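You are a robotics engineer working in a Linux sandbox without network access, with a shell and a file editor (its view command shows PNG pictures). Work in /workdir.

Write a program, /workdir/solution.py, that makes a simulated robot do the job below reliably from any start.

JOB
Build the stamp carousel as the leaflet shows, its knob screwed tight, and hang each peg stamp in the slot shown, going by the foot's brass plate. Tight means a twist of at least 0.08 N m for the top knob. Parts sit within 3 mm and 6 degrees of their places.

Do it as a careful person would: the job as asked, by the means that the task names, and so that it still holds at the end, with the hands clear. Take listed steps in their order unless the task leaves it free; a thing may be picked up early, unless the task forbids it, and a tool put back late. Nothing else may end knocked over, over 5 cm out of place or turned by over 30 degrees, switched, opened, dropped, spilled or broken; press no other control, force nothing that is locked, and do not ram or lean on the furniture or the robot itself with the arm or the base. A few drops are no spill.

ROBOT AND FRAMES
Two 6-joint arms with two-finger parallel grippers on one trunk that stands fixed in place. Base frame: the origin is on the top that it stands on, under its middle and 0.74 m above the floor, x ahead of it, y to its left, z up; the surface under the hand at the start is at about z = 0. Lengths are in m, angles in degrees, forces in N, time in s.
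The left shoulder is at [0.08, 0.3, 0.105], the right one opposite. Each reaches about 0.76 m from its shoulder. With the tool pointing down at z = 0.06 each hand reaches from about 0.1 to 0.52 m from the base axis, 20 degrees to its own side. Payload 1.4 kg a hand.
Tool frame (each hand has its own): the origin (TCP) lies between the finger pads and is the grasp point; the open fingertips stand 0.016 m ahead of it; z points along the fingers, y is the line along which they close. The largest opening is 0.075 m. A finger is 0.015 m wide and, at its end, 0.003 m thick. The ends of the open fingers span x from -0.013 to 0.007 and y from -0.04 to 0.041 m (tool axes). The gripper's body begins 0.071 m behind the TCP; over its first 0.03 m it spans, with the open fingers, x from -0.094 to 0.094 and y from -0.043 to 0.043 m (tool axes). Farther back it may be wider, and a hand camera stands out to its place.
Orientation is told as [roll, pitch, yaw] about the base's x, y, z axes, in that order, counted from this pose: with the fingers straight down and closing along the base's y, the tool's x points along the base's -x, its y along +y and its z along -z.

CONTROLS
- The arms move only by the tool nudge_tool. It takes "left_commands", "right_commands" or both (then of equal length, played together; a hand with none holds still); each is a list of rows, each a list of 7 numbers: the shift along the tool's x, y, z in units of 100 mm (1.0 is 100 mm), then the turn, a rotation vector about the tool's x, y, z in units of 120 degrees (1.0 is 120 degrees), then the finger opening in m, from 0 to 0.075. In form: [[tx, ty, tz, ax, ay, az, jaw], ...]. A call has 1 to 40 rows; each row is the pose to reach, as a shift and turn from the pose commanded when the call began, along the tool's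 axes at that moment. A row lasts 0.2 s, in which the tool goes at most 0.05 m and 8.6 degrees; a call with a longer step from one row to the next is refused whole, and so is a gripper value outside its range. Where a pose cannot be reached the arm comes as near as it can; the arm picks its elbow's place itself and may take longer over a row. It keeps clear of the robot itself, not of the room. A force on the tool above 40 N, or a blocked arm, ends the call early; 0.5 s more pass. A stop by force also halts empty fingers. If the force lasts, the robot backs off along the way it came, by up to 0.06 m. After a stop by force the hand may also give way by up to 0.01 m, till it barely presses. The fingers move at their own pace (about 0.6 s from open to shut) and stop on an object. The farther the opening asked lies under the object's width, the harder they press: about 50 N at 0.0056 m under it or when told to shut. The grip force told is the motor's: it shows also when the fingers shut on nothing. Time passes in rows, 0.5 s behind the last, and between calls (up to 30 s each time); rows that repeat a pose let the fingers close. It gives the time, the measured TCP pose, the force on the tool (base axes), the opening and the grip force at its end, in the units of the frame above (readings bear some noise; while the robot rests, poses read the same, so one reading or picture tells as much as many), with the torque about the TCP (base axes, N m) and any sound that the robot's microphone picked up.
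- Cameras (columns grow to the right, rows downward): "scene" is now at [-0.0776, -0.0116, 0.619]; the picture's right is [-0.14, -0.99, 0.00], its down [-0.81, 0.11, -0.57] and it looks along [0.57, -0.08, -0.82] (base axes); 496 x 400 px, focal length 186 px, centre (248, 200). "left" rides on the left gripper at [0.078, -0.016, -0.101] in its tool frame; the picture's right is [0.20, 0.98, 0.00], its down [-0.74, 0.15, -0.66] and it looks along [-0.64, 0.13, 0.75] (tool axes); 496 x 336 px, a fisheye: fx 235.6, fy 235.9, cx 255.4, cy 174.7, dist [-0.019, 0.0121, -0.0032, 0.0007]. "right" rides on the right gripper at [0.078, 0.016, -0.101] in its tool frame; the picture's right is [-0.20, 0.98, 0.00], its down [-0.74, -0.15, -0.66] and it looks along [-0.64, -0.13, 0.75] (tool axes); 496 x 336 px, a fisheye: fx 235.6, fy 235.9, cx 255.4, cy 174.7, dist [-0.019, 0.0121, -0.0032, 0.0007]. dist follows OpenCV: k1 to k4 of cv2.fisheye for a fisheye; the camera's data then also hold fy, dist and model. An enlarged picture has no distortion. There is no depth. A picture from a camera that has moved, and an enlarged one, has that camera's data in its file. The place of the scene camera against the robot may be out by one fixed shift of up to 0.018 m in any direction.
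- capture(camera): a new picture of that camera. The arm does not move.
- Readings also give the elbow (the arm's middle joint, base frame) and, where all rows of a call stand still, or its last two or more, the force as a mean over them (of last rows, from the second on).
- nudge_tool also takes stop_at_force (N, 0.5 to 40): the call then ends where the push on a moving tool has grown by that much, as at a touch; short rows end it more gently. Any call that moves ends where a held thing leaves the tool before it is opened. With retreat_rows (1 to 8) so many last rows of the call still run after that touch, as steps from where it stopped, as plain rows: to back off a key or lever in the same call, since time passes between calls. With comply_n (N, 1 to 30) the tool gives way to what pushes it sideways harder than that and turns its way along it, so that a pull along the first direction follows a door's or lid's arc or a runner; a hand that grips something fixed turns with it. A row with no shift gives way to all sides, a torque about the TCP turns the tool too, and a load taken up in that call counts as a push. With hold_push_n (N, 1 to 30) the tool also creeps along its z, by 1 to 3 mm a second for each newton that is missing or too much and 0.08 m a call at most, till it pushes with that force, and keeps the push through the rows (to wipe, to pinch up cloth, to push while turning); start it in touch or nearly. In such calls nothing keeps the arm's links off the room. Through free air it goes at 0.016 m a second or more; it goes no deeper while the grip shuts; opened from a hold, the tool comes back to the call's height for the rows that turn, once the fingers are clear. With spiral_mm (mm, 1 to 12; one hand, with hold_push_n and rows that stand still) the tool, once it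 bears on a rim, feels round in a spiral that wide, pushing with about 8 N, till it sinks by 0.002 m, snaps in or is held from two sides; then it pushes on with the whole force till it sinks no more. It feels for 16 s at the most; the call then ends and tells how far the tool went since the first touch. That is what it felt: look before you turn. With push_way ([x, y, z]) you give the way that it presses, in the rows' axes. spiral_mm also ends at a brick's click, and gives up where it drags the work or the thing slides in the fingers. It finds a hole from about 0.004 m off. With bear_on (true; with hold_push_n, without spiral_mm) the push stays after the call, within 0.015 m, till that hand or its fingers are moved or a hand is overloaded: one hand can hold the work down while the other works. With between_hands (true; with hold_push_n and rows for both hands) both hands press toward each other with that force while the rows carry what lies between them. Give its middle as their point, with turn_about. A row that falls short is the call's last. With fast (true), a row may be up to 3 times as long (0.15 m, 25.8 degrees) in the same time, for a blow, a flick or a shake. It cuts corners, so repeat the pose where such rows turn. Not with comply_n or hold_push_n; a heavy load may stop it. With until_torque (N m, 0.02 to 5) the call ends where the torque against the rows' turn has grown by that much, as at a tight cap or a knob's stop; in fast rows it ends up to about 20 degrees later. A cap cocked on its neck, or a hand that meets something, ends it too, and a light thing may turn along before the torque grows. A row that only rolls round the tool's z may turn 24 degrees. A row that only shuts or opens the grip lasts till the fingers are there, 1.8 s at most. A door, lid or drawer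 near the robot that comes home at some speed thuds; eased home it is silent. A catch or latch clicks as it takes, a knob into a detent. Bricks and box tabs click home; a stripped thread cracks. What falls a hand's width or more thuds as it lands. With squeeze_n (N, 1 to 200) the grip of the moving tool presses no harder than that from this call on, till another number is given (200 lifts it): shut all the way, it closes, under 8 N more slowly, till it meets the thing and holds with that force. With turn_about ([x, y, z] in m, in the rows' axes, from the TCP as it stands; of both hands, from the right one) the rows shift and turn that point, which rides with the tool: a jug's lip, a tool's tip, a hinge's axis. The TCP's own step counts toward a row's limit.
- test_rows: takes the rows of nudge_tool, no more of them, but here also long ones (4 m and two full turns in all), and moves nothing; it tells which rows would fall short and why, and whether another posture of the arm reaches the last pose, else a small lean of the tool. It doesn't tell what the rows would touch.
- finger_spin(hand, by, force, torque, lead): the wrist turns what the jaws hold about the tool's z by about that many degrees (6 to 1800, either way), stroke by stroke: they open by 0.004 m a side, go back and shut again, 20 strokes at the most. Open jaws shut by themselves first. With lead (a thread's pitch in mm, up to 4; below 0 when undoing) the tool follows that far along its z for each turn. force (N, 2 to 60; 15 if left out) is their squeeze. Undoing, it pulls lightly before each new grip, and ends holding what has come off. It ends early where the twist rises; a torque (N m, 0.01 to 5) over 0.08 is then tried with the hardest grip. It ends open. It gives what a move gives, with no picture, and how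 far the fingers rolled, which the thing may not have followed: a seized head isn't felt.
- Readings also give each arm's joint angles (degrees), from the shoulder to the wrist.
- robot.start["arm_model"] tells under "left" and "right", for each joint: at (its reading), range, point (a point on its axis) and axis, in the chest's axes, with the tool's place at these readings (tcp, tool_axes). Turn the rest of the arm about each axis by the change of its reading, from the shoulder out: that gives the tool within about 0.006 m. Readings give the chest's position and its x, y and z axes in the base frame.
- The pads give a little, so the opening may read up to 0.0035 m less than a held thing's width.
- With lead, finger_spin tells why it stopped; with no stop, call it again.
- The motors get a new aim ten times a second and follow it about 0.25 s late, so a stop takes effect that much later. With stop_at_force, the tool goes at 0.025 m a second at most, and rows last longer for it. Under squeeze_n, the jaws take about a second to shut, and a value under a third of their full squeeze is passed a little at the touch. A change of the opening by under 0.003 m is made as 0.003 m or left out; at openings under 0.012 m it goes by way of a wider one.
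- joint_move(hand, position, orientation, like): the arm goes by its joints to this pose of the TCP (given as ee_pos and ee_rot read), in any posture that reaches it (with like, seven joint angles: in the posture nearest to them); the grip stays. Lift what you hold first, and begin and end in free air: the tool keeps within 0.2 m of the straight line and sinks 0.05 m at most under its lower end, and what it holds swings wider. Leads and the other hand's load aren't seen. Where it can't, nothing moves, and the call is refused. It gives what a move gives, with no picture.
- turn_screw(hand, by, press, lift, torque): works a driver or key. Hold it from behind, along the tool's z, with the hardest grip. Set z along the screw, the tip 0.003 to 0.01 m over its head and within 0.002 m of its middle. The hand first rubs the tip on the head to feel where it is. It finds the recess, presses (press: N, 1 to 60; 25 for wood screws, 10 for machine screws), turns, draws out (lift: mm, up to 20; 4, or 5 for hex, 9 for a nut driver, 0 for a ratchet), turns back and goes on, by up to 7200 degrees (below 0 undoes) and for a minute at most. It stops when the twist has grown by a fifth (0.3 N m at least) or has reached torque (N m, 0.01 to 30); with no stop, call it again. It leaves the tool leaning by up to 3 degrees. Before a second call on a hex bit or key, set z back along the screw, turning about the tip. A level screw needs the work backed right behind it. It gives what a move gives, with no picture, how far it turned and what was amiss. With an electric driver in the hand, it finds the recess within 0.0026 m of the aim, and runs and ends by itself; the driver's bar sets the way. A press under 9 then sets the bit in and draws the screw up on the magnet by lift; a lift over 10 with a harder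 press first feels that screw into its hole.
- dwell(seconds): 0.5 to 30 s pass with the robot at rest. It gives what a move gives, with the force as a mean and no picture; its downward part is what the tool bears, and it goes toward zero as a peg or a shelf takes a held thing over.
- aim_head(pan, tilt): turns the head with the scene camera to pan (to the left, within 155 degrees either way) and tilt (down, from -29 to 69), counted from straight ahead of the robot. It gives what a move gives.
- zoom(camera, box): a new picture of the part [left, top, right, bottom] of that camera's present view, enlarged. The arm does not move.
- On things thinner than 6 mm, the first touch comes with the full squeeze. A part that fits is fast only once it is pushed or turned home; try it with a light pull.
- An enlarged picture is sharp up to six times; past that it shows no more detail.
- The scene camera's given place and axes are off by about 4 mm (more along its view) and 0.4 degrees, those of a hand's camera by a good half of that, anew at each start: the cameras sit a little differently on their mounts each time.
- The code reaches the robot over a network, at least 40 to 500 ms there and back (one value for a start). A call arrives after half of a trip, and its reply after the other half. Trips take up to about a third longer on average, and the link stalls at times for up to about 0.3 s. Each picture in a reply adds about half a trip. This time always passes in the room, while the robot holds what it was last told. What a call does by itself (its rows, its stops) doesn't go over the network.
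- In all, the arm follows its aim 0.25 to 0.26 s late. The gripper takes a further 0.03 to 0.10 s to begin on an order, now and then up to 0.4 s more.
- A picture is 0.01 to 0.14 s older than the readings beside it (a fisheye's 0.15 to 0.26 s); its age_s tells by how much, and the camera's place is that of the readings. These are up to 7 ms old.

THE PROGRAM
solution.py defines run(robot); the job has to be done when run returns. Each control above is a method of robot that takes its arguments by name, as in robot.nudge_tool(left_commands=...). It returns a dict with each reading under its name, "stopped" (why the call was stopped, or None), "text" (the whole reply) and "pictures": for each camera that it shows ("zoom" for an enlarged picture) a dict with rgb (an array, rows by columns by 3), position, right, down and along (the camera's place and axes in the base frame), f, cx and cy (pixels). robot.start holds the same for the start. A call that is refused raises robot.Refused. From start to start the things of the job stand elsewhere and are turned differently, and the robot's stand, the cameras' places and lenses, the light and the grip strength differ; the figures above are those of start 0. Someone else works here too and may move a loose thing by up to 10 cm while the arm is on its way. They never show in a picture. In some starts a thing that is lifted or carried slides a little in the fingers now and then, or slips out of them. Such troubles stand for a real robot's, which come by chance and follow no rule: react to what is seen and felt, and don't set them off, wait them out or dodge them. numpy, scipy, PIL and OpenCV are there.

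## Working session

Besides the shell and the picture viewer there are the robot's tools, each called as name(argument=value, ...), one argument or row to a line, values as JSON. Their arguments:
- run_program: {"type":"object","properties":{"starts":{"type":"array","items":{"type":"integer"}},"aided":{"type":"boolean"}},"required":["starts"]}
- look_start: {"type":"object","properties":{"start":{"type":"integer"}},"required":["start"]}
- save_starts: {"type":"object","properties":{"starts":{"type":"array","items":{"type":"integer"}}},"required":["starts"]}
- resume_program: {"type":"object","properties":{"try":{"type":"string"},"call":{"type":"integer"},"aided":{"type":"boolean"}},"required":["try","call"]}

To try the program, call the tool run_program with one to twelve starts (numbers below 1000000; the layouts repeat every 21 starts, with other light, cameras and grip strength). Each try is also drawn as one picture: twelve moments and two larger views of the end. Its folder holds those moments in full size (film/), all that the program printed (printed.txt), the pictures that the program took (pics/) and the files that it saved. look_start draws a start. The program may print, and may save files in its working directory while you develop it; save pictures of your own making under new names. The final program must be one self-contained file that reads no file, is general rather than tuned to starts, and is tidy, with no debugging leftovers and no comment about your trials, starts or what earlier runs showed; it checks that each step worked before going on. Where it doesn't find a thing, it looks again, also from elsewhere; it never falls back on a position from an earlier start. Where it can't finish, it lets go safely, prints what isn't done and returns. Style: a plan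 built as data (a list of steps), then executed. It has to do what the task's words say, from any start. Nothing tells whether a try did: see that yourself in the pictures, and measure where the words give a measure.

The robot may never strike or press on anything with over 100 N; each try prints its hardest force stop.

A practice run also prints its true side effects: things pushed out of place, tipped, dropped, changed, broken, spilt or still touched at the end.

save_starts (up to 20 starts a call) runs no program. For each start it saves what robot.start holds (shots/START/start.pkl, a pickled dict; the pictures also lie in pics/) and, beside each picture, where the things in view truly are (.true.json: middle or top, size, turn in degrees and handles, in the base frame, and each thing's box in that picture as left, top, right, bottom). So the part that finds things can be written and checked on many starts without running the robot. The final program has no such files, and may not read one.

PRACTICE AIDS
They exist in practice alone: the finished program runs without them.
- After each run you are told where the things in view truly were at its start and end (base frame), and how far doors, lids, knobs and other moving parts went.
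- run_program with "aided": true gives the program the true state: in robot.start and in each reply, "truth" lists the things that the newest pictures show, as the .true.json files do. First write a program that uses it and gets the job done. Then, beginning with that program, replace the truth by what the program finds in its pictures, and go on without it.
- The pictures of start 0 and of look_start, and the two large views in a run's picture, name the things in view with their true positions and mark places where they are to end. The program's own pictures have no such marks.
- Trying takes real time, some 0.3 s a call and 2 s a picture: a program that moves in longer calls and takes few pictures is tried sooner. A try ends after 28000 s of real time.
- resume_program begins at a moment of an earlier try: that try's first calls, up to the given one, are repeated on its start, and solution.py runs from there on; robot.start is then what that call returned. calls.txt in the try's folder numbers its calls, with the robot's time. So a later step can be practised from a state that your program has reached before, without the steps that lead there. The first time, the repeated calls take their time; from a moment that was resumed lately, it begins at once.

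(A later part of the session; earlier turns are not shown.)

```bash
cd /workdir && cat src/g_*.py src/h_*.py
```

```text
# ---------------------------------------------------------------- what the robot believes

SCENE_DOUBT = [10 * MM] * 3 + [0.4 * DEG] * 3


class Trouble(Exception):
    """Something is not as the step expects it."""


def table_doubt(part, pose, shift, turn):
    return [shift, shift, 0, 0, 0, turn if part.keyed or abs(pose.axis[2]) < 0.5 else 0]


class Part:
    """A part rests on its parent: the table (None), another part, or the arm that holds it."""

    def __init__(self, name):
        self.name, self.shape = name, shape_of(name)
        self.kind = 'lstamp' if name in LARGE else 'sstamp' if name in SMALL else name.rstrip('12')
        self.parent, self.rest, self.pivot, self.last_place = None, None, 0.0, None
        self.middle = max(piece.points[:, 2].max() for piece in self.shape) / 2
        self.keyed = name in ('foot', 'lwheel', 'swheel')

    @property
    def known(self):
        return self.rest is not None and (not isinstance(self.parent, Part) or self.parent.known)

    @property
    def loose(self):
        return self.known and self.parent is None

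    @property
    def held(self):
        return self.known and isinstance(self.parent, Arm)

    @property
    def mounted(self):
        return self.rest is not None and isinstance(self.parent, Part)

    @property
    def slack(self):
        """How far a touch may move the part on its parent."""
        if self.parent is None:
            return self.doubt(*table_doubt(self, self.rest, 2, 2))
        if self.held:
            return self.doubt(3, 0.3, 3, 1.5, 7, 1.5)
        return self.doubt(1, 1, 0.4, 1, 1, 2 * self.keyed)

    def doubt(self, *sigma):
        """The covariance of a shift (mm) and a turn (degrees) about the point at which the part is held or hangs."""
        mix = np.diag(np.repeat([MM, DEG], 3) * sigma)
        mix[:3, 3:] = skew(self.rest.axis * self.pivot) @ mix[3:, 3:]
        return mix @ mix.T


class Sighting:
    """A picture, made ready for fitting."""

    def __init__(self, camera, view, white):
        self.camera, self.view = camera, view
        self.image = cv2.GaussianBlur((view.rgb / white).astype(np.float32), (0, 0), 0.6)


def table_colour(view):
    """The table's colour in a picture: the lighter of the untinted pixels where the table should be."""
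    grid = np.stack(np.meshgrid(np.arange(0.12, 0.52, 0.004), np.arange(-0.3, 0.3, 0.004), [0.0]), -1).reshape(-1, 3)
    X = view.stated.inverse()(grid)
    uv = view.project(X)
    colours = sample(view.rgb.astype(np.float32), uv[view.shows(uv) & (X[:, 2] > 0)])
    tint = colours / colours.mean(1, keepdims=True).clip(1)
    colours = colours[np.linalg.norm(tint - np.median(tint, 0), axis=1) < 0.1]
    light = colours.mean(1)
    return np.median(colours[(light >= np.percentile(light, 45)) & (light <= np.percentile(light, 90))], 0)


class World:
    """The robot's controls and cameras, and one joint estimate of cameras, arms and parts."""

    def __init__(self, robot):
        self.robot, self.belief = robot, Belief()
        self.belief.reset('scene', SCENE_DOUBT)
        self.arms = {name: Arm(name, self.belief, robot.start) for name in ('left', 'right')}
        self.parts = {name: Part(name) for name in PART_NAMES}
        for name in PART_NAMES:
            self.belief.reset(name, np.zeros(6))
        self.foot = self.parts['foot']
        self.white, self.full_view, self.fence = {}, {}, fence_around([(0.5, 0.3), (0.5, -0.3)])

    def call(self, control, **arguments):
        try:
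            reply = getattr(self.robot, control)(**arguments)
        except self.robot.Refused as refusal:
            raise Trouble(f'{control} was refused: {refusal}') from None
        if 'left_ee_pos' in reply:
            for arm in self.arms.values():
                arm.read(reply)
        return reply

    # -- poses

    def frames(self, x):
        """Pose and slopes of the table (None), both tools and every known part."""
        frames = {None: (Pose(), np.zeros((6, len(x))))}
        frames.update({arm: arm.tool(x) for arm in self.arms.values()})
        for part in self.parts.values():
            if part.known:
                frames[part] = carried(frames[part.parent], part.rest, x, self.belief.at[part.name])
        return frames

    def pose(self, thing):
        return self.frames(self.belief.x)[thing][0]

    def local(self, part):
        """A part's pose on its parent."""
        return part.rest.nudged(self.belief.x[self.belief.at[part.name]])

    def put(self, part, parent, rest, sigma, pivot=0.0):
        """Notes that a part rests on a parent, within this shift (mm) and turn (degrees) about its pivot."""
        part.parent, part.rest, part.pivot = parent, rest, pivot
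        self.belief.reset(part.name, part.doubt(*sigma))

    def lay(self, part, pose, shift, turn):
        """Notes that a part rests on the table."""
        self.put(part, None, pose, table_doubt(part, pose, shift, turn), part.middle)

    def unsettle(self, part, *sigma):
        """Notes that a part may have moved on its parent by this shift (mm) and turn (degrees)."""
        self.belief.loosen(part.name, part.doubt(*sigma))

    def lose(self, part):
        """Notes that a part is not where it was thought to be."""
        part.last_place = self.pose(part).p
        self.forget(part)

    def forget(self, part):
        part.parent, part.rest = None, None

    @contextmanager
    def supposing(self):
        """Within it parts may be put elsewhere; afterwards all is as before."""
        x, P = self.belief.x.copy(), self.belief.P.copy()
        places = {part: (part.parent, part.rest, part.pivot) for part in self.parts.values()}
        try:
            yield
        finally:
            self.belief.x, self.belief.P = x, P
            for part, place in places.items():
                part.parent, part.rest, part.pivot = place

    def unknown(self):
        return [part for part in self.parts.values() if part.rest is None]

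    def camera(self, name, view, x):
        if name == 'scene':
            return carried((Pose(), np.zeros((6, len(x)))), view.stated, x, self.belief.at['scene'])
        arm = self.arms[name]
        return carried(arm.tool(x), Pose(arm.mount.p, arm.reading.R.T @ view.stated.R), x, self.belief.at[name + ' eye'])

    def bodies(self, camera, x):
        frames = self.frames(x)
        bodies = {part.name: (part.shape, *frames[part]) for part in self.parts.values() if part.known}
        for arm in self.arms.values():
            bodies.update(arm.bodies(frames[arm], own_camera=arm.name == camera))
        return bodies

    # -- pictures

    def sighting(self, camera, view):
        if camera not in self.white:
            self.white[camera] = table_colour(view)
        return Sighting(camera, view, self.white[camera])

    def capture(self, camera):
        self.full_view[camera] = View(self.call('capture', camera=camera)['pictures'][camera])
        return self.sighting(camera, self.full_view[camera])

    def zoom(self, camera, point, width):
        """An enlarged picture that shows about this width around a point."""
        view = self.full_view[camera]
        if camera == 'scene':
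            place = self.camera(camera, view, self.belief.x)[0]
        else:
            arm = self.arms[camera]
            place = arm.pose @ arm.mount.nudged(self.belief.x[self.belief.at[camera + ' eye']])
        X = place.inverse()(point)
        half = np.clip(width * view.f[0] / norm(X), 83, 300) / 2 * vec(1, view.height / view.width if camera == 'scene' else 1)
        centre = np.clip(view.project(X), half, vec(view.width, view.height) - half)
        reply = self.call('zoom', camera=camera, box=[float(v) for v in np.r_[centre - half, centre + half]])
        return self.sighting(camera, View(reply['pictures']['zoom']))

    def panorama(self):
        """The whole work area in six enlarged pictures of the scene camera, joined."""
        view = self.full_view['scene']
        size = vec(view.width, view.height) * view.f[0] / 1080
        corner = view.project(view.stated.inverse()(vec(0.29, 0, 0))) - size * [1.5, 1]
        tiles = [[self.call('zoom', camera='scene', box=[float(v) for v in np.r_[corner + size * [i, j], corner + size * [i + 1, j + 1]]])
                  ['pictures']['zoom'] for i in range(3)] for j in range(2)]
        joined = np.vstack([np.hstack([tile['rgb'] for tile in row]) for row in tiles])
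        return self.sighting('scene', View(dict(tiles[0][0], rgb=joined)))

    def fit(self, sighting, names, P=None, aligned=False):
        return fit_picture(self.belief.x, self.belief.P if P is None else P, sighting.view, sighting.image,
                           lambda x: self.camera(sighting.camera, sighting.view, x), lambda x: self.bodies(sighting.camera, x),
                           names, aligned)

    def fit_alone(self, sighting, part):
        """How well a part suits a picture if nothing else may move, and its best pose on its parent. Learns nothing."""
        at, alone = self.belief.at[part.name], np.zeros_like(self.belief.P)
        alone[at, at] = self.belief.P[at, at]
        x, _, tallies = self.fit(sighting, [part.name], alone)
        return tallies.get(part.name, Tally()), part.rest.nudged(x[at])

    def measure(self, sighting, names=None, aligned=False):
        """Learns from a picture. Returns {name: True or False} for the bodies that it confirms or refutes."""
        names = names or [part.name for part in self.parts.values() if part.known]
        x, P, tallies = self.fit(sighting, names, aligned=aligned)
        poor = [name for name, tally in tallies.items() if tally.share < 0.6]
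        if poor:
            good, nudged = [name for name in tallies if name not in poor], {}
            for name in poor:
                if name in self.parts and tallies[name].count > 10:
                    slack = {name: self.parts[name].slack}
                    tally = self.fit(sighting, good + [name], self.belief.loosened({**nudged, **slack}), aligned)[2].get(name, Tally())
                    if tally.share > max(0.7, tallies[name].share + 0.15) and tally.found > 10:
                        good, nudged, tallies[name] = good + [name], {**nudged, **slack}, tally
            x, P, _ = self.fit(sighting, [name for name in tallies if tallies[name].share > 0.5], self.belief.loosened(nudged), aligned)
        self.belief.x, self.belief.P = x, P
        self.tallies = tallies
        return {name: bool(tally.share > 0.5) for name, tally in tallies.items()
                if tally.share > 0.5 and tally.found > 5 or tally.share < 0.35 and tally.against > max(6, 0.45 * tally.count)}
# ---------------------------------------------------------------- finding parts

WORK_AREA = ((0.07, 0.57), (-0.41, 0.41))


def probes(part):
    """Points within the part's main pieces, by material, the most telling material first."""
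    groups = {}
    for piece in part.shape:
        if piece.kind != 'mark' and piece.material not in ('steel', 'rubber') and piece.radius > 0.012:
            reach = np.abs(piece.points[:, :2]).max()
            rings = ((0.35, 0), (0.6, 0), (0.92, 0)) if reach > 0.03 else ((0.8, -0.7), (0.8, 0.7))
            groups[piece.material] = np.vstack([circle(out * reach, piece.centre[2] + up * piece.half_height, 10) for out, up in rings])
    return sorted(groups.items(), key=lambda item: (item[0] in ('white', 'grey'), item[0] == ('hub' if part.keyed else 'wood')))


def on_its_side(part):
    """The pose in which a part lies on the table over the origin, pointing along x."""
    points = np.vstack([piece.points for piece in part.shape]) - part.middle * UP
    R = max((rot_y(angle) for angle in np.arange(88, 100) * DEG), key=lambda R: (points @ R[2]).min())
    return Pose(-(points @ R[2]).min() * UP, R) @ Pose(-part.middle * UP)


def on_its_head(part):
    return Pose(2 * part.middle * UP, rot_x(np.pi))


def toppled(part):
    """The poses in which a part can come to rest over the origin after a fall."""
    sides = [Pose(R=rot_z(angle)) @ on_its_side(part) for angle in np.arange(0, 360, 20) * DEG]
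    return [] if part.keyed else sides + [on_its_head(part)] * (part.name == 'knob')


class Finder:
    """Looks in one picture for parts whose place is not known."""

    def __init__(self, world, sighting):
        self.world, self.sighting, self.maps = world, sighting, {}
        self.grid = np.stack(np.meshgrid(*(np.arange(low, high, 3 * MM) for low, high in WORK_AREA), [0.0]), -1).reshape(-1, 3)
        self.update()

    def update(self):
        """Notes which pixels are explained by what is known."""
        world, view = self.world, self.sighting.view
        self.camera = world.camera(self.sighting.camera, view, world.belief.x)[0]
        bodies = {name: body[:2] for name, body in world.bodies(self.sighting.camera, world.belief.x).items()}
        self.taken = np.zeros((view.height, view.width), np.uint8)
        for outline in outlines(view, self.camera, bodies):
            self.taken |= outline.mask(view, 1)

    def suits(self, material, points):
        """How well the colours at each set of points suit the material, leaving out those that are hidden."""
        if material not in self.maps:
            self.maps[material] = likeness(self.sighting.image, material).astype(np.float32)
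        X = self.camera.inverse()(points)
        uv = self.sighting.view.project(X)
        clear = (sample(self.taken, uv) == 0) & self.sighting.view.shows(uv) & (X[..., 2] > 0)
        return (sample(self.maps[material], uv) * clear).sum(-1) / np.maximum(clear.sum(-1), 0.5 * clear.shape[-1])

    def candidates(self, part, rests, count):
        """The poses at which the picture's colours suit the part best."""
        groups, found = probes(part), []
        for rest in rests:
            places, score = self.grid, 1.0
            for material, points in groups:
                score = score * self.suits(material, places[:, None] + rest(points))
                places, score = places[score > 0.08], score[score > 0.08]
            material, points = groups[0]
            middle = rest(points).mean(0)
            around = circle(np.linalg.norm(rest(points) - middle, axis=1).max() + 0.02, 0, 12)
            score = score * (1 - self.suits(material, places[:, None] + middle + around))
            found += [(score[i], rest.shifted(places[i])) for i in np.argsort(-score)[:300]]
        best = []
        for score, pose in sorted(found, key=lambda item: -item[0]):
            middle = groups[0][1].mean(0)
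            if len(best) < count and all(norm(pose(middle) - other(middle)) > 0.02 or pose.axis @ other.axis < 0.8 for other in best):
                best.append(pose)
        return best

    def turned_right(self, part, pose):
        """The foot with its plate, or a wheel with its slots, where the picture has them."""
        angles = np.arange(0, 360, 2) * DEG
        if part.name == 'foot':
            material, sign, points = 'brass', 1, np.array([[x, y, DIM['foot']['h']] for x in (33, 43) for y in (-15, -8, 0, 8, 15)]) * MM
        else:
            slots, first, radius = SLOTS[part.name]
            material, sign = 'wood', -1
            points = np.array([(radius + more) * level(first + k * 2 * np.pi / slots) + 2 * MM * UP for k in range(slots) for more in (0, 0.005, 0.01)])
        shifts = [vec(x, y, 0) * MM for x in (-4, -2, 0, 2, 4) for y in (-4, -2, 0, 2, 4)]
        turned_points = np.array([points @ rot_z(a).T for a in angles])
        score = sign * self.suits(material, pose.p + np.array(shifts)[:, None, None] + turned_points)
        return Pose(pose.p, rot_z(angles[cv2.blur(score.max(0)[None].astype(np.float32), (3, 1)).argmax()]))

    def tried(self, part, pose):
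        """How well the part suits the picture near this pose, and the pose at which it suits best."""
        world = self.world
        world.lay(part, pose, 3, 4 if part.keyed else 10)
        tally, pose = world.fit_alone(self.sighting, part)
        world.forget(part)
        colour = min(self.suits(material, pose(points)) for material, points in probes(part))
        return tally.likeness * min(1, tally.count / 12) * min(1, colour / 0.35), pose

    def best(self, part, rests):
        poses = self.candidates(part, rests, 2 if part.keyed else 5 if len(rests) == 1 else 10)
        results = [self.tried(part, self.turned_right(part, pose) if part.keyed else pose) for pose in poses]
        return max(results, key=lambda result: result[0], default=(0, None))

    def find(self, parts):
        """Places those of these parts in the world that the picture shows."""
        for part in sorted(parts, key=lambda part: part.name not in LARGE):
            score, pose = self.best(part, [Pose()])
            if part.last_place is not None:
                score, pose = max((score + 0.02, pose), self.best(part, toppled(part)), key=lambda result: result[0])
            if score > 0.68:
                self.world.lay(part, pose, 100, 20)
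                self.world.measure(self.sighting, [part.name], aligned=True)
                self.update()
```

```bash
cd /workdir && cat src/i_*.py src/j_*.py
```

```text
# ---------------------------------------------------------------- room to move

def finger_points():
    z, back, thick = np.array(FINGER_SECTIONS[::-1], float).T
    points = []
    for depth in (16, 12, 8, 3, -3, -10, -18, -27, -36, -45, -54, -62):
        rear = np.interp(depth, z, back)
        for x in np.linspace(rear, 7, int(np.clip((7 - rear) / 5, 3, 9))):
            points += [[x, 0, depth, 0], [x, np.interp(depth, z, thick), depth, 0]]
    return np.array(points) * MM


def palm_balls(side):
    balls = [[x, y, -68, 6] for x in np.linspace(-88, 1, 10) for y in np.linspace(-37, 37, 8)]
    balls += [[x, y, -82, 13] for x in np.linspace(-81, -6, 5) for y in (-30, 0, 30)]
    balls += [[-44, 0, z, 32] for z in (-110, -140, -170)] + [[-84, 0, -102, 19]]
    balls += [[-16 + 88 * t, -16 * side * t, -123 + 7 * t, 8] for t in np.linspace(0, 1, 9)] + [[88, -18 * side, -112, 20]]
    return np.array(balls) * MM


def cylinders_of(part):
    """Upright cylinders around the part's pieces: height of the middle, radius, half height."""
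    rows = []
    for piece in part.shape:
        if piece.kind != 'mark':
            top = piece.points[:, 2].max()
            bottom = piece.points[:, 2].min() - piece.thickness
            rows.append([(top + bottom) / 2, np.hypot(*piece.points[:, :2].T).max(), (top - bottom) / 2])
    return np.array(rows)


def skin_points(part):
    """Points on the part's surface, as balls of no size."""
    rings = [circle(radius, middle + up * half, int(12 + radius / 0.002)) for middle, radius, half in cylinders_of(part) for up in (-1, 0, 1)]
    return np.pad(np.vstack(rings), ((0, 0), (0, 1)))


FLIGHT_FLOOR, SPINDLE_TOP = 62 * MM, DIM['foot']['z3'] * MM
FINGER_POINTS = finger_points()
PALM_BALLS = {side: palm_balls(side) for side in (1, -1)}
# The robot's mast and the columns of its arms: middle, axis, radius, half height.
FIXTURES = [[0, 0, 0.35, 0, 0, 1, 0.065, 0.35], [0.06, 0.3, 0.07, 0, 0, 1, 0.048, 0.075], [0.06, -0.3, 0.07, 0, 0, 1, 0.048, 0.075]]


def placed(balls, pose):
    return np.c_[pose(balls[:, :3]), balls[:, 3]]


def hand_balls(arm, opening, load=None):
    """Balls (x, y, z, radius) in the tool's frame for a hand and its load (part, pose in the hand)."""
    finger = FINGER_POINTS + [0, opening / 2, 0, 0]
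    balls = [finger, finger * [1, -1, 1, 1], PALM_BALLS[arm.side]]
    if load:
        balls.append(placed(skin_points(load[0]), load[1]))
    return np.vstack(balls)


class Space:
    """The things that a hand has to keep clear of: the robot's fixed parts, the job's parts, and further `balls`."""

    def __init__(self, world, without=(), balls=()):
        frames, rows, self.owners = world.frames(world.belief.x), list(FIXTURES), [None] * (1 + len(FIXTURES))
        for part in world.parts.values():
            if part.known and part not in without and not part.held:
                pose = frames[part][0]
                rows += [[*pose(middle * UP), *pose.axis, radius, half] for middle, radius, half in cylinders_of(part)]
                self.owners += [part] * len(cylinders_of(part))
        self.rows, self.fence = np.array(rows + [[*ball[:3], *UP, ball[3], ball[3]] for ball in balls]), world.fence
        self.floor = FLIGHT_FLOOR if world.foot.known else SPINDLE_TOP + 0.025

    def gaps(self, pose, balls):
        """The distance of the balls from the table and from each other thing, up to 3 cm."""
        points, radii = pose(balls[:, :3]), balls[:, 3:]
        size = np.hypot(self.rows[:, 6], self.rows[:, 7])[:, None] + 0.03
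        near = np.all((self.rows[:, :3] + size > (points - radii).min(0)) & (self.rows[:, :3] - size < (points + radii).max(0)), 1)
        middle, axis, (radius, half) = self.rows[near, :3], self.rows[near, 3:6], self.rows[near, 6:].T
        along = points @ axis.T - np.sum(middle * axis, 1)
        square_distance = np.sum(points ** 2, 1)[:, None] - 2 * points @ middle.T + np.sum(middle ** 2, 1)
        side, end = np.sqrt(np.maximum(square_distance - along ** 2, 0)) - radius, np.abs(along) - half
        distance = np.minimum(np.maximum(side, end), 0) + np.hypot(np.maximum(side, 0), np.maximum(end, 0))
        gaps = np.full(len(self.rows), 0.03)
        gaps[near] = (distance - radii).min(0)
        return np.minimum(np.r_[(points[:, 2:] - radii).min(), gaps], 0.03)

    def outreach(self, pose, balls):
        """How far low parts of the hand stand out of the area where the parts were laid out."""
        points = pose(balls[:, :3])
        beyond = (points[:, :2] @ self.fence[:, :2].T + self.fence[:, 2]).max(1) + balls[:, 3]
        return float((beyond - 0.3 * (points[:, 2] - balls[:, 3])).max())


def fence_around(points):
    """The sides (normal, offset) of the smallest box along the base's axes that holds these places."""
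    low, high = np.min(points, 0), np.max(points, 0)
    return np.array([[1, 0, -high[0]], [0, 1, -high[1]], [-1, 0, 0.0], [0, -1, low[1]]])


def line(a, b, step=0.012):
    """Poses from a to b, without a."""
    twist = a.twist_to(b)
    count = int(np.ceil(max(norm(twist[:3]) / step, norm(twist[3:]) / (5 * DEG), 1)))
    return [a.nudged(twist * (k + 1) / count) for k in range(count)]


def swing(arm, a, b):
    """Tool poses on the way between two sets of joint angles, without the first."""
    count = int(np.ceil(max(np.abs(b - a).max() / (4 * DEG), norm(arm.pose_at(a).p - arm.pose_at(b).p) / 0.012, 1)))
    return [arm.pose_at(a + (b - a) * (k + 1) / count) for k in range(count)]


def raised(arm, pose, height):
    """Joint angles for this pose lifted to a height, with the fingers leaning out as far as that takes."""
    top = Pose([pose.p[0], pose.p[1], max(height, pose.p[2])], pose.R)
    across = np.cross(unit((pose.p - arm.shoulder) * [1, 1, 0]), UP)
    for lean in np.arange(0, 61, 4) * DEG:
        q = arm.joints_for(Pose(top.p, rot(across * lean) @ top.R))
        if joint_margin(q) > (3 * DEG if top.p[2] > pose.p[2] else 0):
            return q
    return None


def route(space, arm, start, goal, balls):
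    """The lowest way from one pose to another that keeps well clear of everything, or None."""
    first, last = arm.joints_for(start), arm.joints_for(goal)
    if first is None or joint_margin(last) < 0:
        return None
    ends = [(pose.p, space.gaps(pose, balls)) for pose in (start, goal)]
    best, best_slack, tops = None, -0.008, [first, last]
    lowest = min(max(pose.p[2], pose.p[2] + space.floor - (pose(balls[:, :3])[:, 2] - balls[:, 3]).min()) for pose in (start, goal))
    for height in np.arange(lowest, max(0.3, lowest, start.p[2], goal.p[2]) + 0.01, 0.015):
        tops = [top if q is None else q for top, q in zip(tops, (raised(arm, start, height), raised(arm, goal, height)))]
        corners = [first, *tops, last]
        legs = [swing(arm, a, b) for a, b in zip(corners, corners[1:]) if norm(a - b) > 1e-4]
        slack = 0.0
        for pose in (pose for leg in legs for pose in leg):
            wanted = np.min([gaps - 0.002 + 0.1 * norm(pose.p - p) for p, gaps in ends], 0).clip(None, 0.016)
            gaps = space.gaps(pose, balls)
            slack = min(slack, (gaps - wanted).min() if np.all(gaps > wanted.clip(None, 0.004)) else -1)
            if slack < best_slack:
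                break
        if slack == 0:
            return legs
        if slack > best_slack:
            best, best_slack = legs, slack
    return best
# ---------------------------------------------------------------- choosing how to hold a part

FINGER_END, PAD, HOVER, STROKE = vec(2, 0, 16) * MM, vec(1, 0, 11) * MM, 40 * MM, 100 * DEG
SPINS = np.arange(36) * 10 * DEG
# For each kind of part: its width where it is held, and how far above its underside the fingers end.
HOLD = dict(collar=(26, 1.0), sleeve=(20.6, 23), lwheel=(23.6, 6), swheel=(23.6, 6), knob=(26.2, 9), lstamp=(19.8, 35.5), sstamp=(17.2, 30))
# For a part that lies on its side: its width and the distance from its underside at the places where it can be held.
HOLD_ACROSS = dict(collar=[(26, 4)], sleeve=[(20.6, 7), (20.6, 28)], knob=[(25.8, 11), (25.8, 17)],
                   lstamp=[(27.8, 7), (19.8, 41)], sstamp=[(20, 5), (17.2, 35)])


class Grip:
    """One arm's way to hold a part; `on_part` is the tool's pose in the part's frame."""

    def __init__(self, arm, part, on_part, width):
        self.arm, self.part, self.on_part = arm, part, on_part
        self.height, self.pivot, self.tilt = on_part(FINGER_END)[2], on_part(PAD)[2], angle_between(on_part.axis, -UP)
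        self.width, self.wide, self.ajar = width, width + 0.015, width + 0.009
        self.from_above = self.tilt < 46 * DEG
        self.hover = max(HOVER, FLIGHT_FLOOR - (self.height if self.from_above else 0.005))

    def tool(self, pose, spin):
        """The tool's pose for the part at `pose`, turned by `spin` about the part's axis."""
        return pose @ Pose(R=rot_z(spin)) @ self.on_part

    def spin_on(self, pose):
        """The spin that the hand now has on the part at `pose`."""
        return rotvec(self.tool(pose, 0).R.T @ self.arm.pose.R) @ self.on_part.R[2]

    def arc(self, pose, first, last):
        """Tool poses from one spin to another, the short way round."""
        return [self.tool(pose, first + wrap(last - first) * share) for share in np.linspace(0, 1, 21)[1:]]


def grip_from_above(arm, part, tilt):
    width, height = vec(*HOLD[part.kind]) * MM
    height += max(5 * MM * np.sin(tilt), -9 * MM * np.sin(tilt))
    return Grip(arm, part, Pose(height * UP, tool_axes(0, tilt)) @ Pose(-FINGER_END), width)


def grips_on_table(arm, part, pose, tilts):
    """The grips on a part as it stands or lies."""
    if abs(pose.axis[2]) > 0.5:
        grips = [grip_from_above(arm, part, tilt * DEG) for tilt in tilts]
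        return grips if upright(pose) else [Grip(arm, part, on_its_head(part) @ grip.on_part, grip.width) for grip in grips]
    return [Grip(arm, part, pose.inverse() @ Pose(pose(along * MM * UP), tool_axes(yaw, tilt * DEG)) @ Pose(-PAD), width * MM)
            for width, along in HOLD_ACROSS[part.kind] for yaw in azimuth(pose.axis) + vec(0, np.pi) for tilt in (-15, -4, 8, 20, 32)]


def spins_on_table(pose):
    return SPINS if abs(pose.axis[2]) > 0.5 else SPINS[:1]


def unease(arm, checks):
    """The cost of a move [(space, tool pose, balls)]: nearness to things, limits, and poses that went wrong."""
    margin, strain, reach, gaps, palm = np.pi, 0.0, 0.0, {}, PALM_BALLS[arm.side]
    for _, pose, _ in checks:
        q = arm.joints_for(pose)
        margin = min(margin, joint_margin(q))
        if margin < 2.5 * DEG or spare_reach(q) < 12 * MM or (pose(palm[:, :3])[:, 2] - palm[:, 3]).min() < 10 * MM:
            return np.inf
        stretch = max(0, 0.06 - spare_reach(q))
        strain = max(strain, ((q[4] - np.pi / 2) / (50 * DEG)) ** 2 + (q[5] / (100 * DEG)) ** 2 + (stretch / 0.015) ** 2)
    for space, pose, balls in checks:
        gaps[space] = np.minimum(gaps.get(space, 1.0), space.gaps(pose, balls)[1:])
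        if gaps[space].min() < 0.8 * MM:
            return np.inf
        reach = max(reach, space.outreach(pose, balls))
    crowding = sum(np.sum((np.maximum(0, 12 - gap / MM) / 3.5) ** 2) for gap in gaps.values())
    repeats = sum(5 * np.exp(-(norm(twist[3:]) / (25 * DEG)) ** 2 - (norm(twist[:2]) / 0.05) ** 2) for twist in map(pose.twist_to, arm.mishaps))
    return crowding + repeats + (max(0, 12 - margin / DEG) / 4) ** 2 + (max(0, reach / MM - 15) / 10) ** 2 + 0.5 * strain


class Pick:
    """A way to take a part: the grip, its spin about the part, and a sideways shift before the lift.

    `cost` is that of the whole move, `crowding` that of the taking alone.
    """

    def __init__(self, cost, crowding, grip, spin, way_out):
        self.cost, self.crowding, self.grip, self.spin, self.way_out = cost, crowding, grip, spin, way_out


def way_out(world, part, space):
    """A sideways shift after which the part can be lifted straight up."""
    pose, skin = world.pose(part), skin_points(part)
    away = unit((pose.p - world.pose(world.foot).p) * [1, 1, 0])
    shifts = [0 * UP] + [length * rot_z(angle * DEG) @ away for length in (0.008, 0.016, 0.028) for angle in (0, 40, -40)]
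    room = [min(space.gaps(pose.shifted(shift + up * UP), skin)[1:].min() for up in (0.003, 0.02, HOVER, 0.06)) for shift in shifts]
    return shifts[int(np.argmax(np.minimum(room, 0.005)))]


def choose_pick(world, part, seat, arms):
    """The easiest way to take the part from the table so that it can go to its seat, or None."""
    space, pose, best = Space(world, [part]), world.pose(part), Pick(1e3, 0, None, 0, 0 * UP)
    out, spins = way_out(world, part, space), spins_on_table(pose)
    for arm in arms:
        for grip in grips_on_table(arm, part, pose, seat.tilts):
            spread, shut = hand_balls(arm, grip.wide), hand_balls(arm, grip.width)
            picks = np.array([unease(arm, [(space, tool.shifted(up * UP), spread) for up in (0, 0.012, 0.025, grip.hover)]
                                     + [(space, tool.shifted(out + up * UP), shut) for up in ((0.003, HOVER) if out.any() else ())])
                              for tool in (grip.tool(pose, spin) for spin in spins)])
            price = seat.price(grip) if picks.min() < best.cost else np.inf
            if picks.min() + price < best.cost:
                costs = picks[:, None] + [seat.cost(grip, spin) for spin in seat.spins] + price
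                if part.keyed:
                    costs[np.abs(wrap(spins[:, None] - seat.spins, np.pi / 2)) > DEG] = np.inf
                if costs.min() < best.cost:
                    k = costs.min(1).argmin()
                    best = Pick(costs.min(), picks[k], grip, spins[k], out)
    return best if best.grip else None


def choose_turn(seat, grips):
    """The easiest of these grips and its turn at the seat, or None."""
    options = [(seat.price(grip) + seat.cost(grip, turn), grip, turn) for grip in grips for turn in seat.spins[::9 if grip.part.keyed else 1]]
    cost, grip, turn = min(options, key=lambda option: option[0])
    return (grip, turn) if cost < np.inf else None


class Seat:
    """A place for a part: `home` on its `parent`. It tells what a grip costs there, at each of its `spins`."""
    spins, best_tilt = SPINS, 22

    def blockers(self):
        return []

    def price(self, grip):
        return ((grip.tilt / DEG - self.best_tilt) / 14) ** 2


class SpindleSeat(Seat):
    """A place on the spindle, at a height above the table."""
    tilts, best_tilt = (28, 34, 22, 38, 16), 26

    def __init__(self, world, part, height):
        self.parent, self.height, self.home = world.foot, height, Pose(height * UP)
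        self.space, self.foot = Space(world, [part]), world.pose(world.foot)
        self.over = self.foot.shifted((SPINDLE_TOP + 0.016) * UP)

    def lowest(self, grip):
        """How far down the hand can take the part before the spindle's top meets the gripper."""
        return max(self.height + 1 * MM, SPINDLE_TOP + 7 * MM - grip.height - 78 * MM / np.cos(min(grip.tilt, 45 * DEG)))

    def price(self, grip):
        return super().price(grip) + ((self.lowest(grip) - self.height) / 0.025) ** 2

    def cost(self, grip, spin):
        balls = hand_balls(grip.arm, grip.ajar)
        return unease(grip.arm, [(self.space, grip.tool(pose, spin), balls) for pose in (self.foot.shifted(self.lowest(grip) * UP), self.over)])


class StudSeat(SpindleSeat):
    """The threaded stud on the spindle's top. A spin is that at which a stroke of the knob begins."""
    tilts = (26, 30, 34, 22)

    def cost(self, grip, spin):
        balls, seated = hand_balls(grip.arm, grip.wide), self.foot @ self.home
        way = [(seated, spin - STROKE), (seated, spin - STROKE / 2), (seated, spin), (self.over, spin)]
        return unease(grip.arm, [(self.space, grip.tool(*place), balls) for place in way])


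class SlotSeat(Seat):
    """A wheel's slot. Its frame is that of a stamp hanging there, with x pointing out of the slot."""
    tilts = (22, 30, 14, 6, 36, -4, -14)

    def __init__(self, world, part, wheel, number):
        slots, first, radius = SLOTS[wheel]
        size, angle = DIM[part.kind], first + number * 2 * np.pi / slots
        self.parent, self.neck = world.parts[wheel], size['z3'] * MM
        self.home = Pose(radius * level(angle) + (DIM[wheel]['t'] * MM - self.neck) * UP, rot_z(angle))
        self.rim = DIM[wheel]['R'] * MM - radius
        self.entry = self.rim + (size['R'] + 4) * MM
        self.wheel, self.skin, self.space = world.pose(self.parent), skin_points(part), Space(world, [part])
        self.axes, self.over = self.wheel.R @ self.home.R, self.wheel @ self.at(0, HOVER)

    def at(self, out, up):
        return self.home @ Pose([out, 0, up])

    def blockers(self):
        """The loose parts that stand in the stamp's way into the slot."""
        gaps = np.min([self.space.gaps(self.wheel @ self.at(self.entry * share, 5 * MM), self.skin) for share in (0, 0.5, 1)], 0)
        return [owner for owner, gap in zip(self.space.owners, gaps) if gap < 4 * MM and owner and owner.loose and owner.name != 'foot']

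    def cost(self, grip, spin):
        """Beside the ease of the move, the camera should look along the slot, and not through the spindle."""
        shut, ajar = hand_balls(grip.arm, grip.width), hand_balls(grip.arm, grip.ajar)
        way = [(0, 0, ajar), (0, 0.015, ajar), (0, HOVER, ajar), (self.entry / 2, 0.005, shut), (self.entry, 0.005, shut), (self.entry, HOVER, shut)]
        tool = grip.tool(Pose(), spin)
        eye = tool(grip.arm.mount.p)
        view = 3 * tool.R[0, 1] ** 2 + 4 * (eye[0] < 0) * np.exp(-(eye[1] / eye[0] * norm(self.home.p[:2]) / 0.014) ** 2)
        return view + unease(grip.arm, [(self.space, grip.tool(self.wheel @ self.at(out, up), spin), balls) for out, up, balls in way])


class TableSeat(Seat):
    """A free place on the table."""
    tilts = (22, 30, 14, 6, 36, -4, -14)

    def __init__(self, space, home):
        self.parent, self.space, self.home, self.spins = None, space, home, spins_on_table(home)

    def price(self, grip):
        return super().price(grip) if upright(self.home) else 0.0

    def cost(self, grip, spin):
        balls = hand_balls(grip.arm, grip.wide)
        return unease(grip.arm, [(self.space, grip.tool(self.home.shifted(up * UP), spin), balls) for up in (0, 0.02, grip.hover)])


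class OtherHand(Seat):
    """The other hand, which takes a toppled part by its upper end on the way to a `seat`."""
    spins, tilts = SPINS[:1], (22, 30, 14)

    def __init__(self, world, part, seat):
        self.world, self.part, self.space = world, part, Space(world, [part])
        grips = [grip_from_above(arm, part, tilt * DEG) for arm in world.arms.values() for tilt in seat.tilts[:3]]
        self.takers = [(min([seat.cost(grip, spin) for spin in seat.spins] + [30]) + seat.price(grip), grip) for grip in grips]

    def meetings(self, held):
        """The ways (cost, grip, spin) in which the other hand gets past the one that has the part."""
        giver = placed(np.vstack([hand_balls(held.arm, opening) for opening in (held.width, held.ajar)]), held.on_part)
        for cost, grip in self.takers:
            balls = np.vstack([hand_balls(grip.arm, opening) for opening in (grip.width, grip.wide)])
            for spin in SPINS[::2] if grip.arm is not held.arm else ():
                gap = np.inf
                for back in (0, 0.015, HOVER):
                    if gap > 5 * MM:
                        taker = placed(balls, grip.tool(Pose(back * UP), spin))
                        gap = min(gap, (cdist(taker[:, :3], giver[:, :3]) - taker[:, 3:] - giver[:, 3]).min())
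                if gap > 5 * MM:
                    yield cost + (max(0, 18 - gap / MM) / 3) ** 2, grip, spin

    def price(self, grip):
        return min((meeting[0] for meeting in self.meetings(grip)), default=np.inf)

    def cost(self, grip, spin):
        return 0.0

    def choose(self, held):
        """Tries places in the air at random. Gives the part's pose, and the other hand's grip and spin, or None."""
        meetings, giver, best, least = sorted(self.meetings(held), key=lambda meeting: meeting[0])[:30], held.arm, None, np.inf
        foot, chance = self.world.pose(self.world.foot).p, np.random.default_rng(0)
        for k in range(12000 * bool(meetings)):
            cost, grip, spin = meetings[k % len(meetings)]
            point = chance.uniform((0.16, -0.16, 0.12), (0.38, 0.16, 0.27))
            yaw, tilt, roll = chance.uniform((-70, 10, -100), (70, 110, 100)) * DEG
            taker = Pose(point, tool_axes(azimuth(point - grip.arm.shoulder) + yaw, tilt) @ rot_z(roll))
            pose = taker @ grip.tool(Pose(), spin).inverse()
            tool = held.tool(pose, 0)
            cost += (point[2] / 0.12) ** 2 + 4 * np.exp(-(norm((point - foot)[:2]) / 0.11) ** 2)
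            apart = giver.side * (tool(-0.2 * UP) - taker(-0.2 * UP))[1]
            if cost < least and apart > 0.12 and joint_margin(giver.solve(tool)) > 8 * DEG and joint_margin(grip.arm.solve(taker)) > 8 * DEG:
                for hand, poses in ((held, [tool]), (grip, [taker, taker.shifted(HOVER * pose.axis)])):
                    balls = hand_balls(hand.arm, hand.wide) + [0, 0, 0, 0.012]
                    cost += unease(hand.arm, [(self.space, place, balls) for place in poses])
                    cost += 20 * (min(self.space.gaps(place, balls)[0] for place in poses) < 0.025)
                if cost < least:
                    best, least = (pose, grip, spin), cost
        return best


def spare_places(world, part, arm, count=3):
    """Roomy places on the table, away from the carousel and within easy reach of the arm, the best first."""
    space, foot = Space(world, [part]), world.pose(world.foot).p
    places = np.stack(np.meshgrid(np.arange(0.14, 0.49, 0.01), np.arange(-0.28, 0.29, 0.01), [0.0]), -1).reshape(-1, 3)
    room = (np.linalg.norm(places[:, None, :2] - space.rows[:, :2], axis=2) - space.rows[:, 6]).min(1)
    room = np.minimum(room, np.linalg.norm(places - foot, axis=1) - 0.135) - cylinders_of(part)[:, 1].max()
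    stretch = np.abs(np.linalg.norm((places - arm.shoulder)[:, :2], axis=1) - 0.3)
    score = np.where(room > 0.012, np.minimum(room, 0.055) - 0.5 * np.maximum(stretch - 0.06, 0), -np.inf)
    for _ in range(count):
        if score.max() > -np.inf:
            best = places[score.argmax()]
            score[np.linalg.norm(places - best, axis=1) < 0.05] = -np.inf
            yield best
```

```bash
cd /workdir && cat src/k_*.py src/l_*.py
```

```text
# ---------------------------------------------------------------- moving

SETTLED = np.repeat([1.5 * MM, 0.6 * DEG], 3)


def row(command, aim, jaw):
    twist = command.twist_to(aim)
    return [float(v) for v in (*(twist[:3] @ command.R / 0.1), *(twist[3:] @ command.R / (120 * DEG)), jaw)]


def parking(arm):
    return Pose([0.22, 0.36 * arm.side, 0.25], tool_axes(10 * DEG * arm.side, 35 * DEG))


class Mover:
    """Moves the arms by their true poses."""

    def __init__(self, world):
        self.world, self.arms = world, list(world.arms.values())

    def load(self, arm):
        return next((part for part in self.world.parts.values() if part.held and part.parent is arm), None)

    def other(self, arm):
        return self.arms[arm is self.arms[0]]

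    def bulk(self, arm, opening=0):
        """Balls for a hand as it is now, with its load, or opened farther."""
        part = self.load(arm)
        return hand_balls(arm, max(arm.opening, opening), part and (part, self.world.local(part)))

    def play(self, arm, aims, **options):
        """Plays aims, poses as the robot should come to read them, as rows. Returns why it was stopped, if it was."""
        before, commands = arm.reading, [aim.nudged(-arm.droop) for aim in aims]
        rows = [row(arm.command, command, arm.jaw) for command in commands]
        stopped = self.world.call('nudge_tool', **{arm.name + '_commands': rows}, **options)['stopped']
        arm.command = arm.reading.nudged(-arm.droop) if stopped else commands[-1]
        gone = before.twist_to(arm.reading)
        self.world.belief.fade(arm.name + ' play', 0.95 * np.exp(-norm(gone[:3]) / 0.1 - norm(gone[3:]) / (30 * DEG)), PLAY)
        part = self.load(arm)
        if part and stopped:
            self.world.call('dwell', seconds=1.0)
        if part and arm.opening < (HOLD[part.kind][0] - 6) * MM:
            self.world.lose(part)
            arm.way_back = [arm.pose.shifted(HOVER * UP)]
            raise Trouble(f'{part.name} has slipped out of the fingers')
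        return stopped

    def aims_along(self, arm, legs, pace):
        """Aims that take the tool along legs (lists of true poses), pausing after each. `pace` is a row's length."""
        aims, q, lag, turn_pace = [arm.aim], arm.joints, arm.lag, 7.5 * DEG * min(1, pace / 0.012)
        for leg in legs:
            joints = [arm.joints_for(pose) for pose in leg]
            if min(joint_margin(angles) for angles in joints) < -0.5 * DEG:
                raise Trouble('a pose is out of reach')
            if abs(joints[-1][0] - q[0]) > 0.04 * DEG:
                lag = -np.sign(joints[-1][0] - q[0]) * BACKLASH
            poses = aims[-1:] + [arm.chain(angles + vec(arm.lag - lag, 0, 0, 0, 0, 0))[0] for angles in joints]
            steps = [a.twist_to(b) for a, b in zip(poses, poses[1:])]
            total = np.r_[0, np.cumsum([max(norm(step[:3]) / pace, norm(step[3:]) / turn_pace, 1e-6) for step in steps])]
            for at in np.linspace(0, total[-1], int(np.ceil(total[-1])) + 1)[1:]:
                k = min(np.searchsorted(total, at), len(steps)) - 1
                aims.append(poses[k].nudged(steps[k] * (at - total[k]) / (total[k + 1] - total[k])))
            aims.append(aims[-1])
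            q = joints[-1]
        return aims[1:] + aims[-1:]

    def follow(self, arm, legs, pace=0.03, free=False):
        """Takes the tool along legs and learns how far it rests from its command; in `free` air a large miss counts in full."""
        aims = self.aims_along(arm, legs, pace)
        for first in range(0, len(aims), 40):
            stopped = self.play(arm, aims[first:first + 40])
            if stopped:
                raise Trouble(stopped)
        miss = arm.aim.twist_to(arm.reading)
        arm.droop += 0.45 * miss.clip(-SETTLED, SETTLED) + free * (miss - miss.clip(-1.5 * SETTLED, 1.5 * SETTLED))

    def glide(self, arm, *goals, pace=0.012):
        """Straight moves from goal to goal. Returns how far the tool stays behind the last."""
        stops = [arm.pose, *goals]
        way = unit(stops[-1].p - stops[-2].p)
        self.follow(arm, [line(a, b) for a, b in zip(stops, stops[1:])], pace)
        return way @ (goals[-1].p - arm.pose.p)

    def settle(self, arm, goal, within, axes=np.eye(3)):
        """Corrects the tool till it is within these distances of the goal along these axes."""
        for _ in range(3):
            miss = arm.pose.twist_to(goal)
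            if np.all(np.abs(miss[:3] @ axes) < within) and norm(miss[3:]) < 1.2 * DEG:
                break
            self.glide(arm, goal, pace=0.006)

    def set_jaw(self, arm, opening, **options):
        arm.jaw = opening
        self.play(arm, [arm.aim] * 3, **options)

    def travel(self, arm, goal, opening=None):
        """Goes to a pose by a way that is clear of all things."""
        balls, arm.target = self.bulk(arm, opening or 0), goal
        space = Space(self.world, balls=placed(self.bulk(self.other(arm)), self.other(arm).pose))
        legs = route(space, arm, arm.pose, goal, balls)
        if legs is None:
            halves = [route(space, arm, start, end, balls) for start, end in ((arm.pose, parking(arm)), (parking(arm), goal))]
            if None in halves:
                raise Trouble('there is no clear way')
            legs = halves[0] + halves[1]
        arm.jaw, arm.way_back = opening or arm.jaw, []
        if legs:
            self.follow(arm, legs, free=True)

    def back_out(self, arm):
        """Leaves a tight place by the way that was noted for it, first letting go of what is not to be carried."""
        if arm.jaw == 0 and not self.load(arm):
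            self.set_jaw(arm, min(arm.opening + 0.01, OPEN))
        way, arm.way_back = arm.way_back, []
        joints = [raised(arm, pose.shifted(-1 * MM * UP), pose.p[2]) for pose in way]
        way = [arm.pose_at(q) for q in joints if q is not None]
        if way:
            self.glide(arm, *way, pace=0.008)

    def park(self, arm):
        if norm(arm.pose.p - parking(arm).p) > 0.02:
            self.travel(arm, parking(arm))

    def park_both(self):
        for arm in sorted(self.arms, key=lambda arm: abs(arm.pose.p[1])):
            self.park(arm)
# ---------------------------------------------------------------- looking

# Places from which the left hand's camera overlooks the table: x, y, z, yaw, tilt. The right hand's are mirrored.
LOOKOUTS = ((0.24, 0.22, 0.19, -45, 18), (0.39, 0.18, 0.19, -80, 29), (0.36, 0.09, 0.21, 10, 26), (0.23, 0.02, 0.19, -10, 22), (0.21, 0.12, 0.14, -85, 18))


class Looker(Mover):
    """Keeps track of where the parts are. `steady` holds those that were missed, but then found where they had been."""

    def __init__(self, world):
        super().__init__(world)
        self.steady = set()

    def seek(self, sighting):
        """Looks in a picture for the parts whose place is not known."""
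        world, missing = self.world, self.world.unknown()
        if missing:
            Finder(world, sighting).find(missing)
        self.steady |= {part for part in missing if part.known and part.last_place is not None and norm(world.pose(part).p - part.last_place) < 4 * MM}

    def review(self, sighting):
        """Learns from a picture and seeks the loose parts that have left their places. Returns those."""
        world = self.world
        seen = world.measure(sighting)
        built = [seen.get(part.name) for part in world.parts.values() if part.mounted or part is world.foot]
        seen['foot'] = any(built) or False not in built
        gone = [part for part in world.parts.values() if part.loose and seen.get(part.name) is False and part not in self.steady]
        for part in gone:
            world.lose(part)
        if gone:
            self.seek(sighting)
        return [part for part in gone if part not in self.steady]

    def look(self, arm):
        """A look round before the hand goes in among the parts."""
        moved = self.review(self.world.capture(arm.name))
        if moved:
            raise Trouble(' and '.join(part.name for part in moved) + ' not found in its place')

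    def peer(self, arm, part, point, width=0.085):
        """A close look at a point. Tells whether the part is where it is thought to be: True, False, or None for unclear."""
        return self.world.measure(self.world.zoom(arm.name, point, width)).get(part.name)

    def lookouts(self, arm):
        """Takes the hand from lookout to lookout, and gives its camera's picture at each."""
        for x, y, z, yaw, tilt in LOOKOUTS:
            pose = Pose([x, y * arm.side, z], tool_axes(yaw * arm.side * DEG, tilt * DEG))
            if Space(self.world).gaps(pose, hand_balls(arm, OPEN)).min() > 15 * MM and joint_margin(arm.joints_for(pose)) > DEG:
                self.travel(arm, pose, OPEN)
                yield self.world.capture(arm.name)

    def get_ready(self):
        """Finds the parts, and learns where the cameras and hands truly are."""
        world = self.world
        world.call('aim_head', pan=0, tilt=55)
        self.park_both()
        world.capture('scene')
        self.seek(world.panorama())
        for part in world.parts.values():
            if part.known:
                world.lay(part, world.pose(part), 2.5, 1.5)
        world.belief.reset('scene', SCENE_DOUBT, world.belief.x[world.belief.at['scene']])
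        for arm in self.arms:
            for sighting in self.lookouts(arm):
                world.measure(sighting, ['rim 1', 'rim -1'])
                world.measure(sighting)
                self.seek(sighting)
            self.park(arm)
        self.survey()
        if not world.foot.known:
            raise Trouble('the foot is not found')
        world.fence = fence_around([world.pose(part).p[:2] for part in world.parts.values() if part.known])

    def survey(self):
        """Looks over the table from the head, and from the hands as long as a part is missing."""
        self.park_both()
        sighting = self.world.panorama()
        self.review(sighting)
        self.seek(sighting)
        for arm in self.arms:
            if self.world.unknown() and not self.load(arm):
                for sighting in self.lookouts(arm):
                    self.world.measure(sighting)
                    self.seek(sighting)
                    if not self.world.unknown():
                        break
                self.park(arm)

    def examine(self, arm, part):
        """Looks closely at a part on the table where its pose is open to doubt."""
        world = self.world
        if part.name == 'lwheel':
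            return self.square_hole(arm, part)
        sighting = world.zoom(arm.name, world.pose(part)(part.middle * UP), 0.11)
        world.lose(part)
        self.seek(sighting)
        if not part.known:
            raise Trouble(f'{part.name} is not under the hand')

    def square_hole(self, arm, wheel):
        """Looks which way the wheel's square hole is turned; eight slots leave that open by 45 degrees."""
        world, top = self.world, DIM[wheel.name]['h'] * MM
        sighting = world.zoom(arm.name, world.pose(wheel)(top * UP), 0.05)
        world.measure(sighting)
        camera = world.camera(arm.name, sighting.view, world.belief.x)[0]
        ring = np.array([circle(radius * MM, top, 64) for radius in (4.7, 5.0, 5.3)])
        light = sample(sighting.image, sighting.view.project((camera.inverse() @ world.pose(wheel))(ring))).mean((0, 2))
        if light @ np.cos(4 * np.arange(64) * 2 * np.pi / 64) < 0:
            wheel.rest = wheel.rest @ Pose(R=rot_z(np.pi / 4))
```

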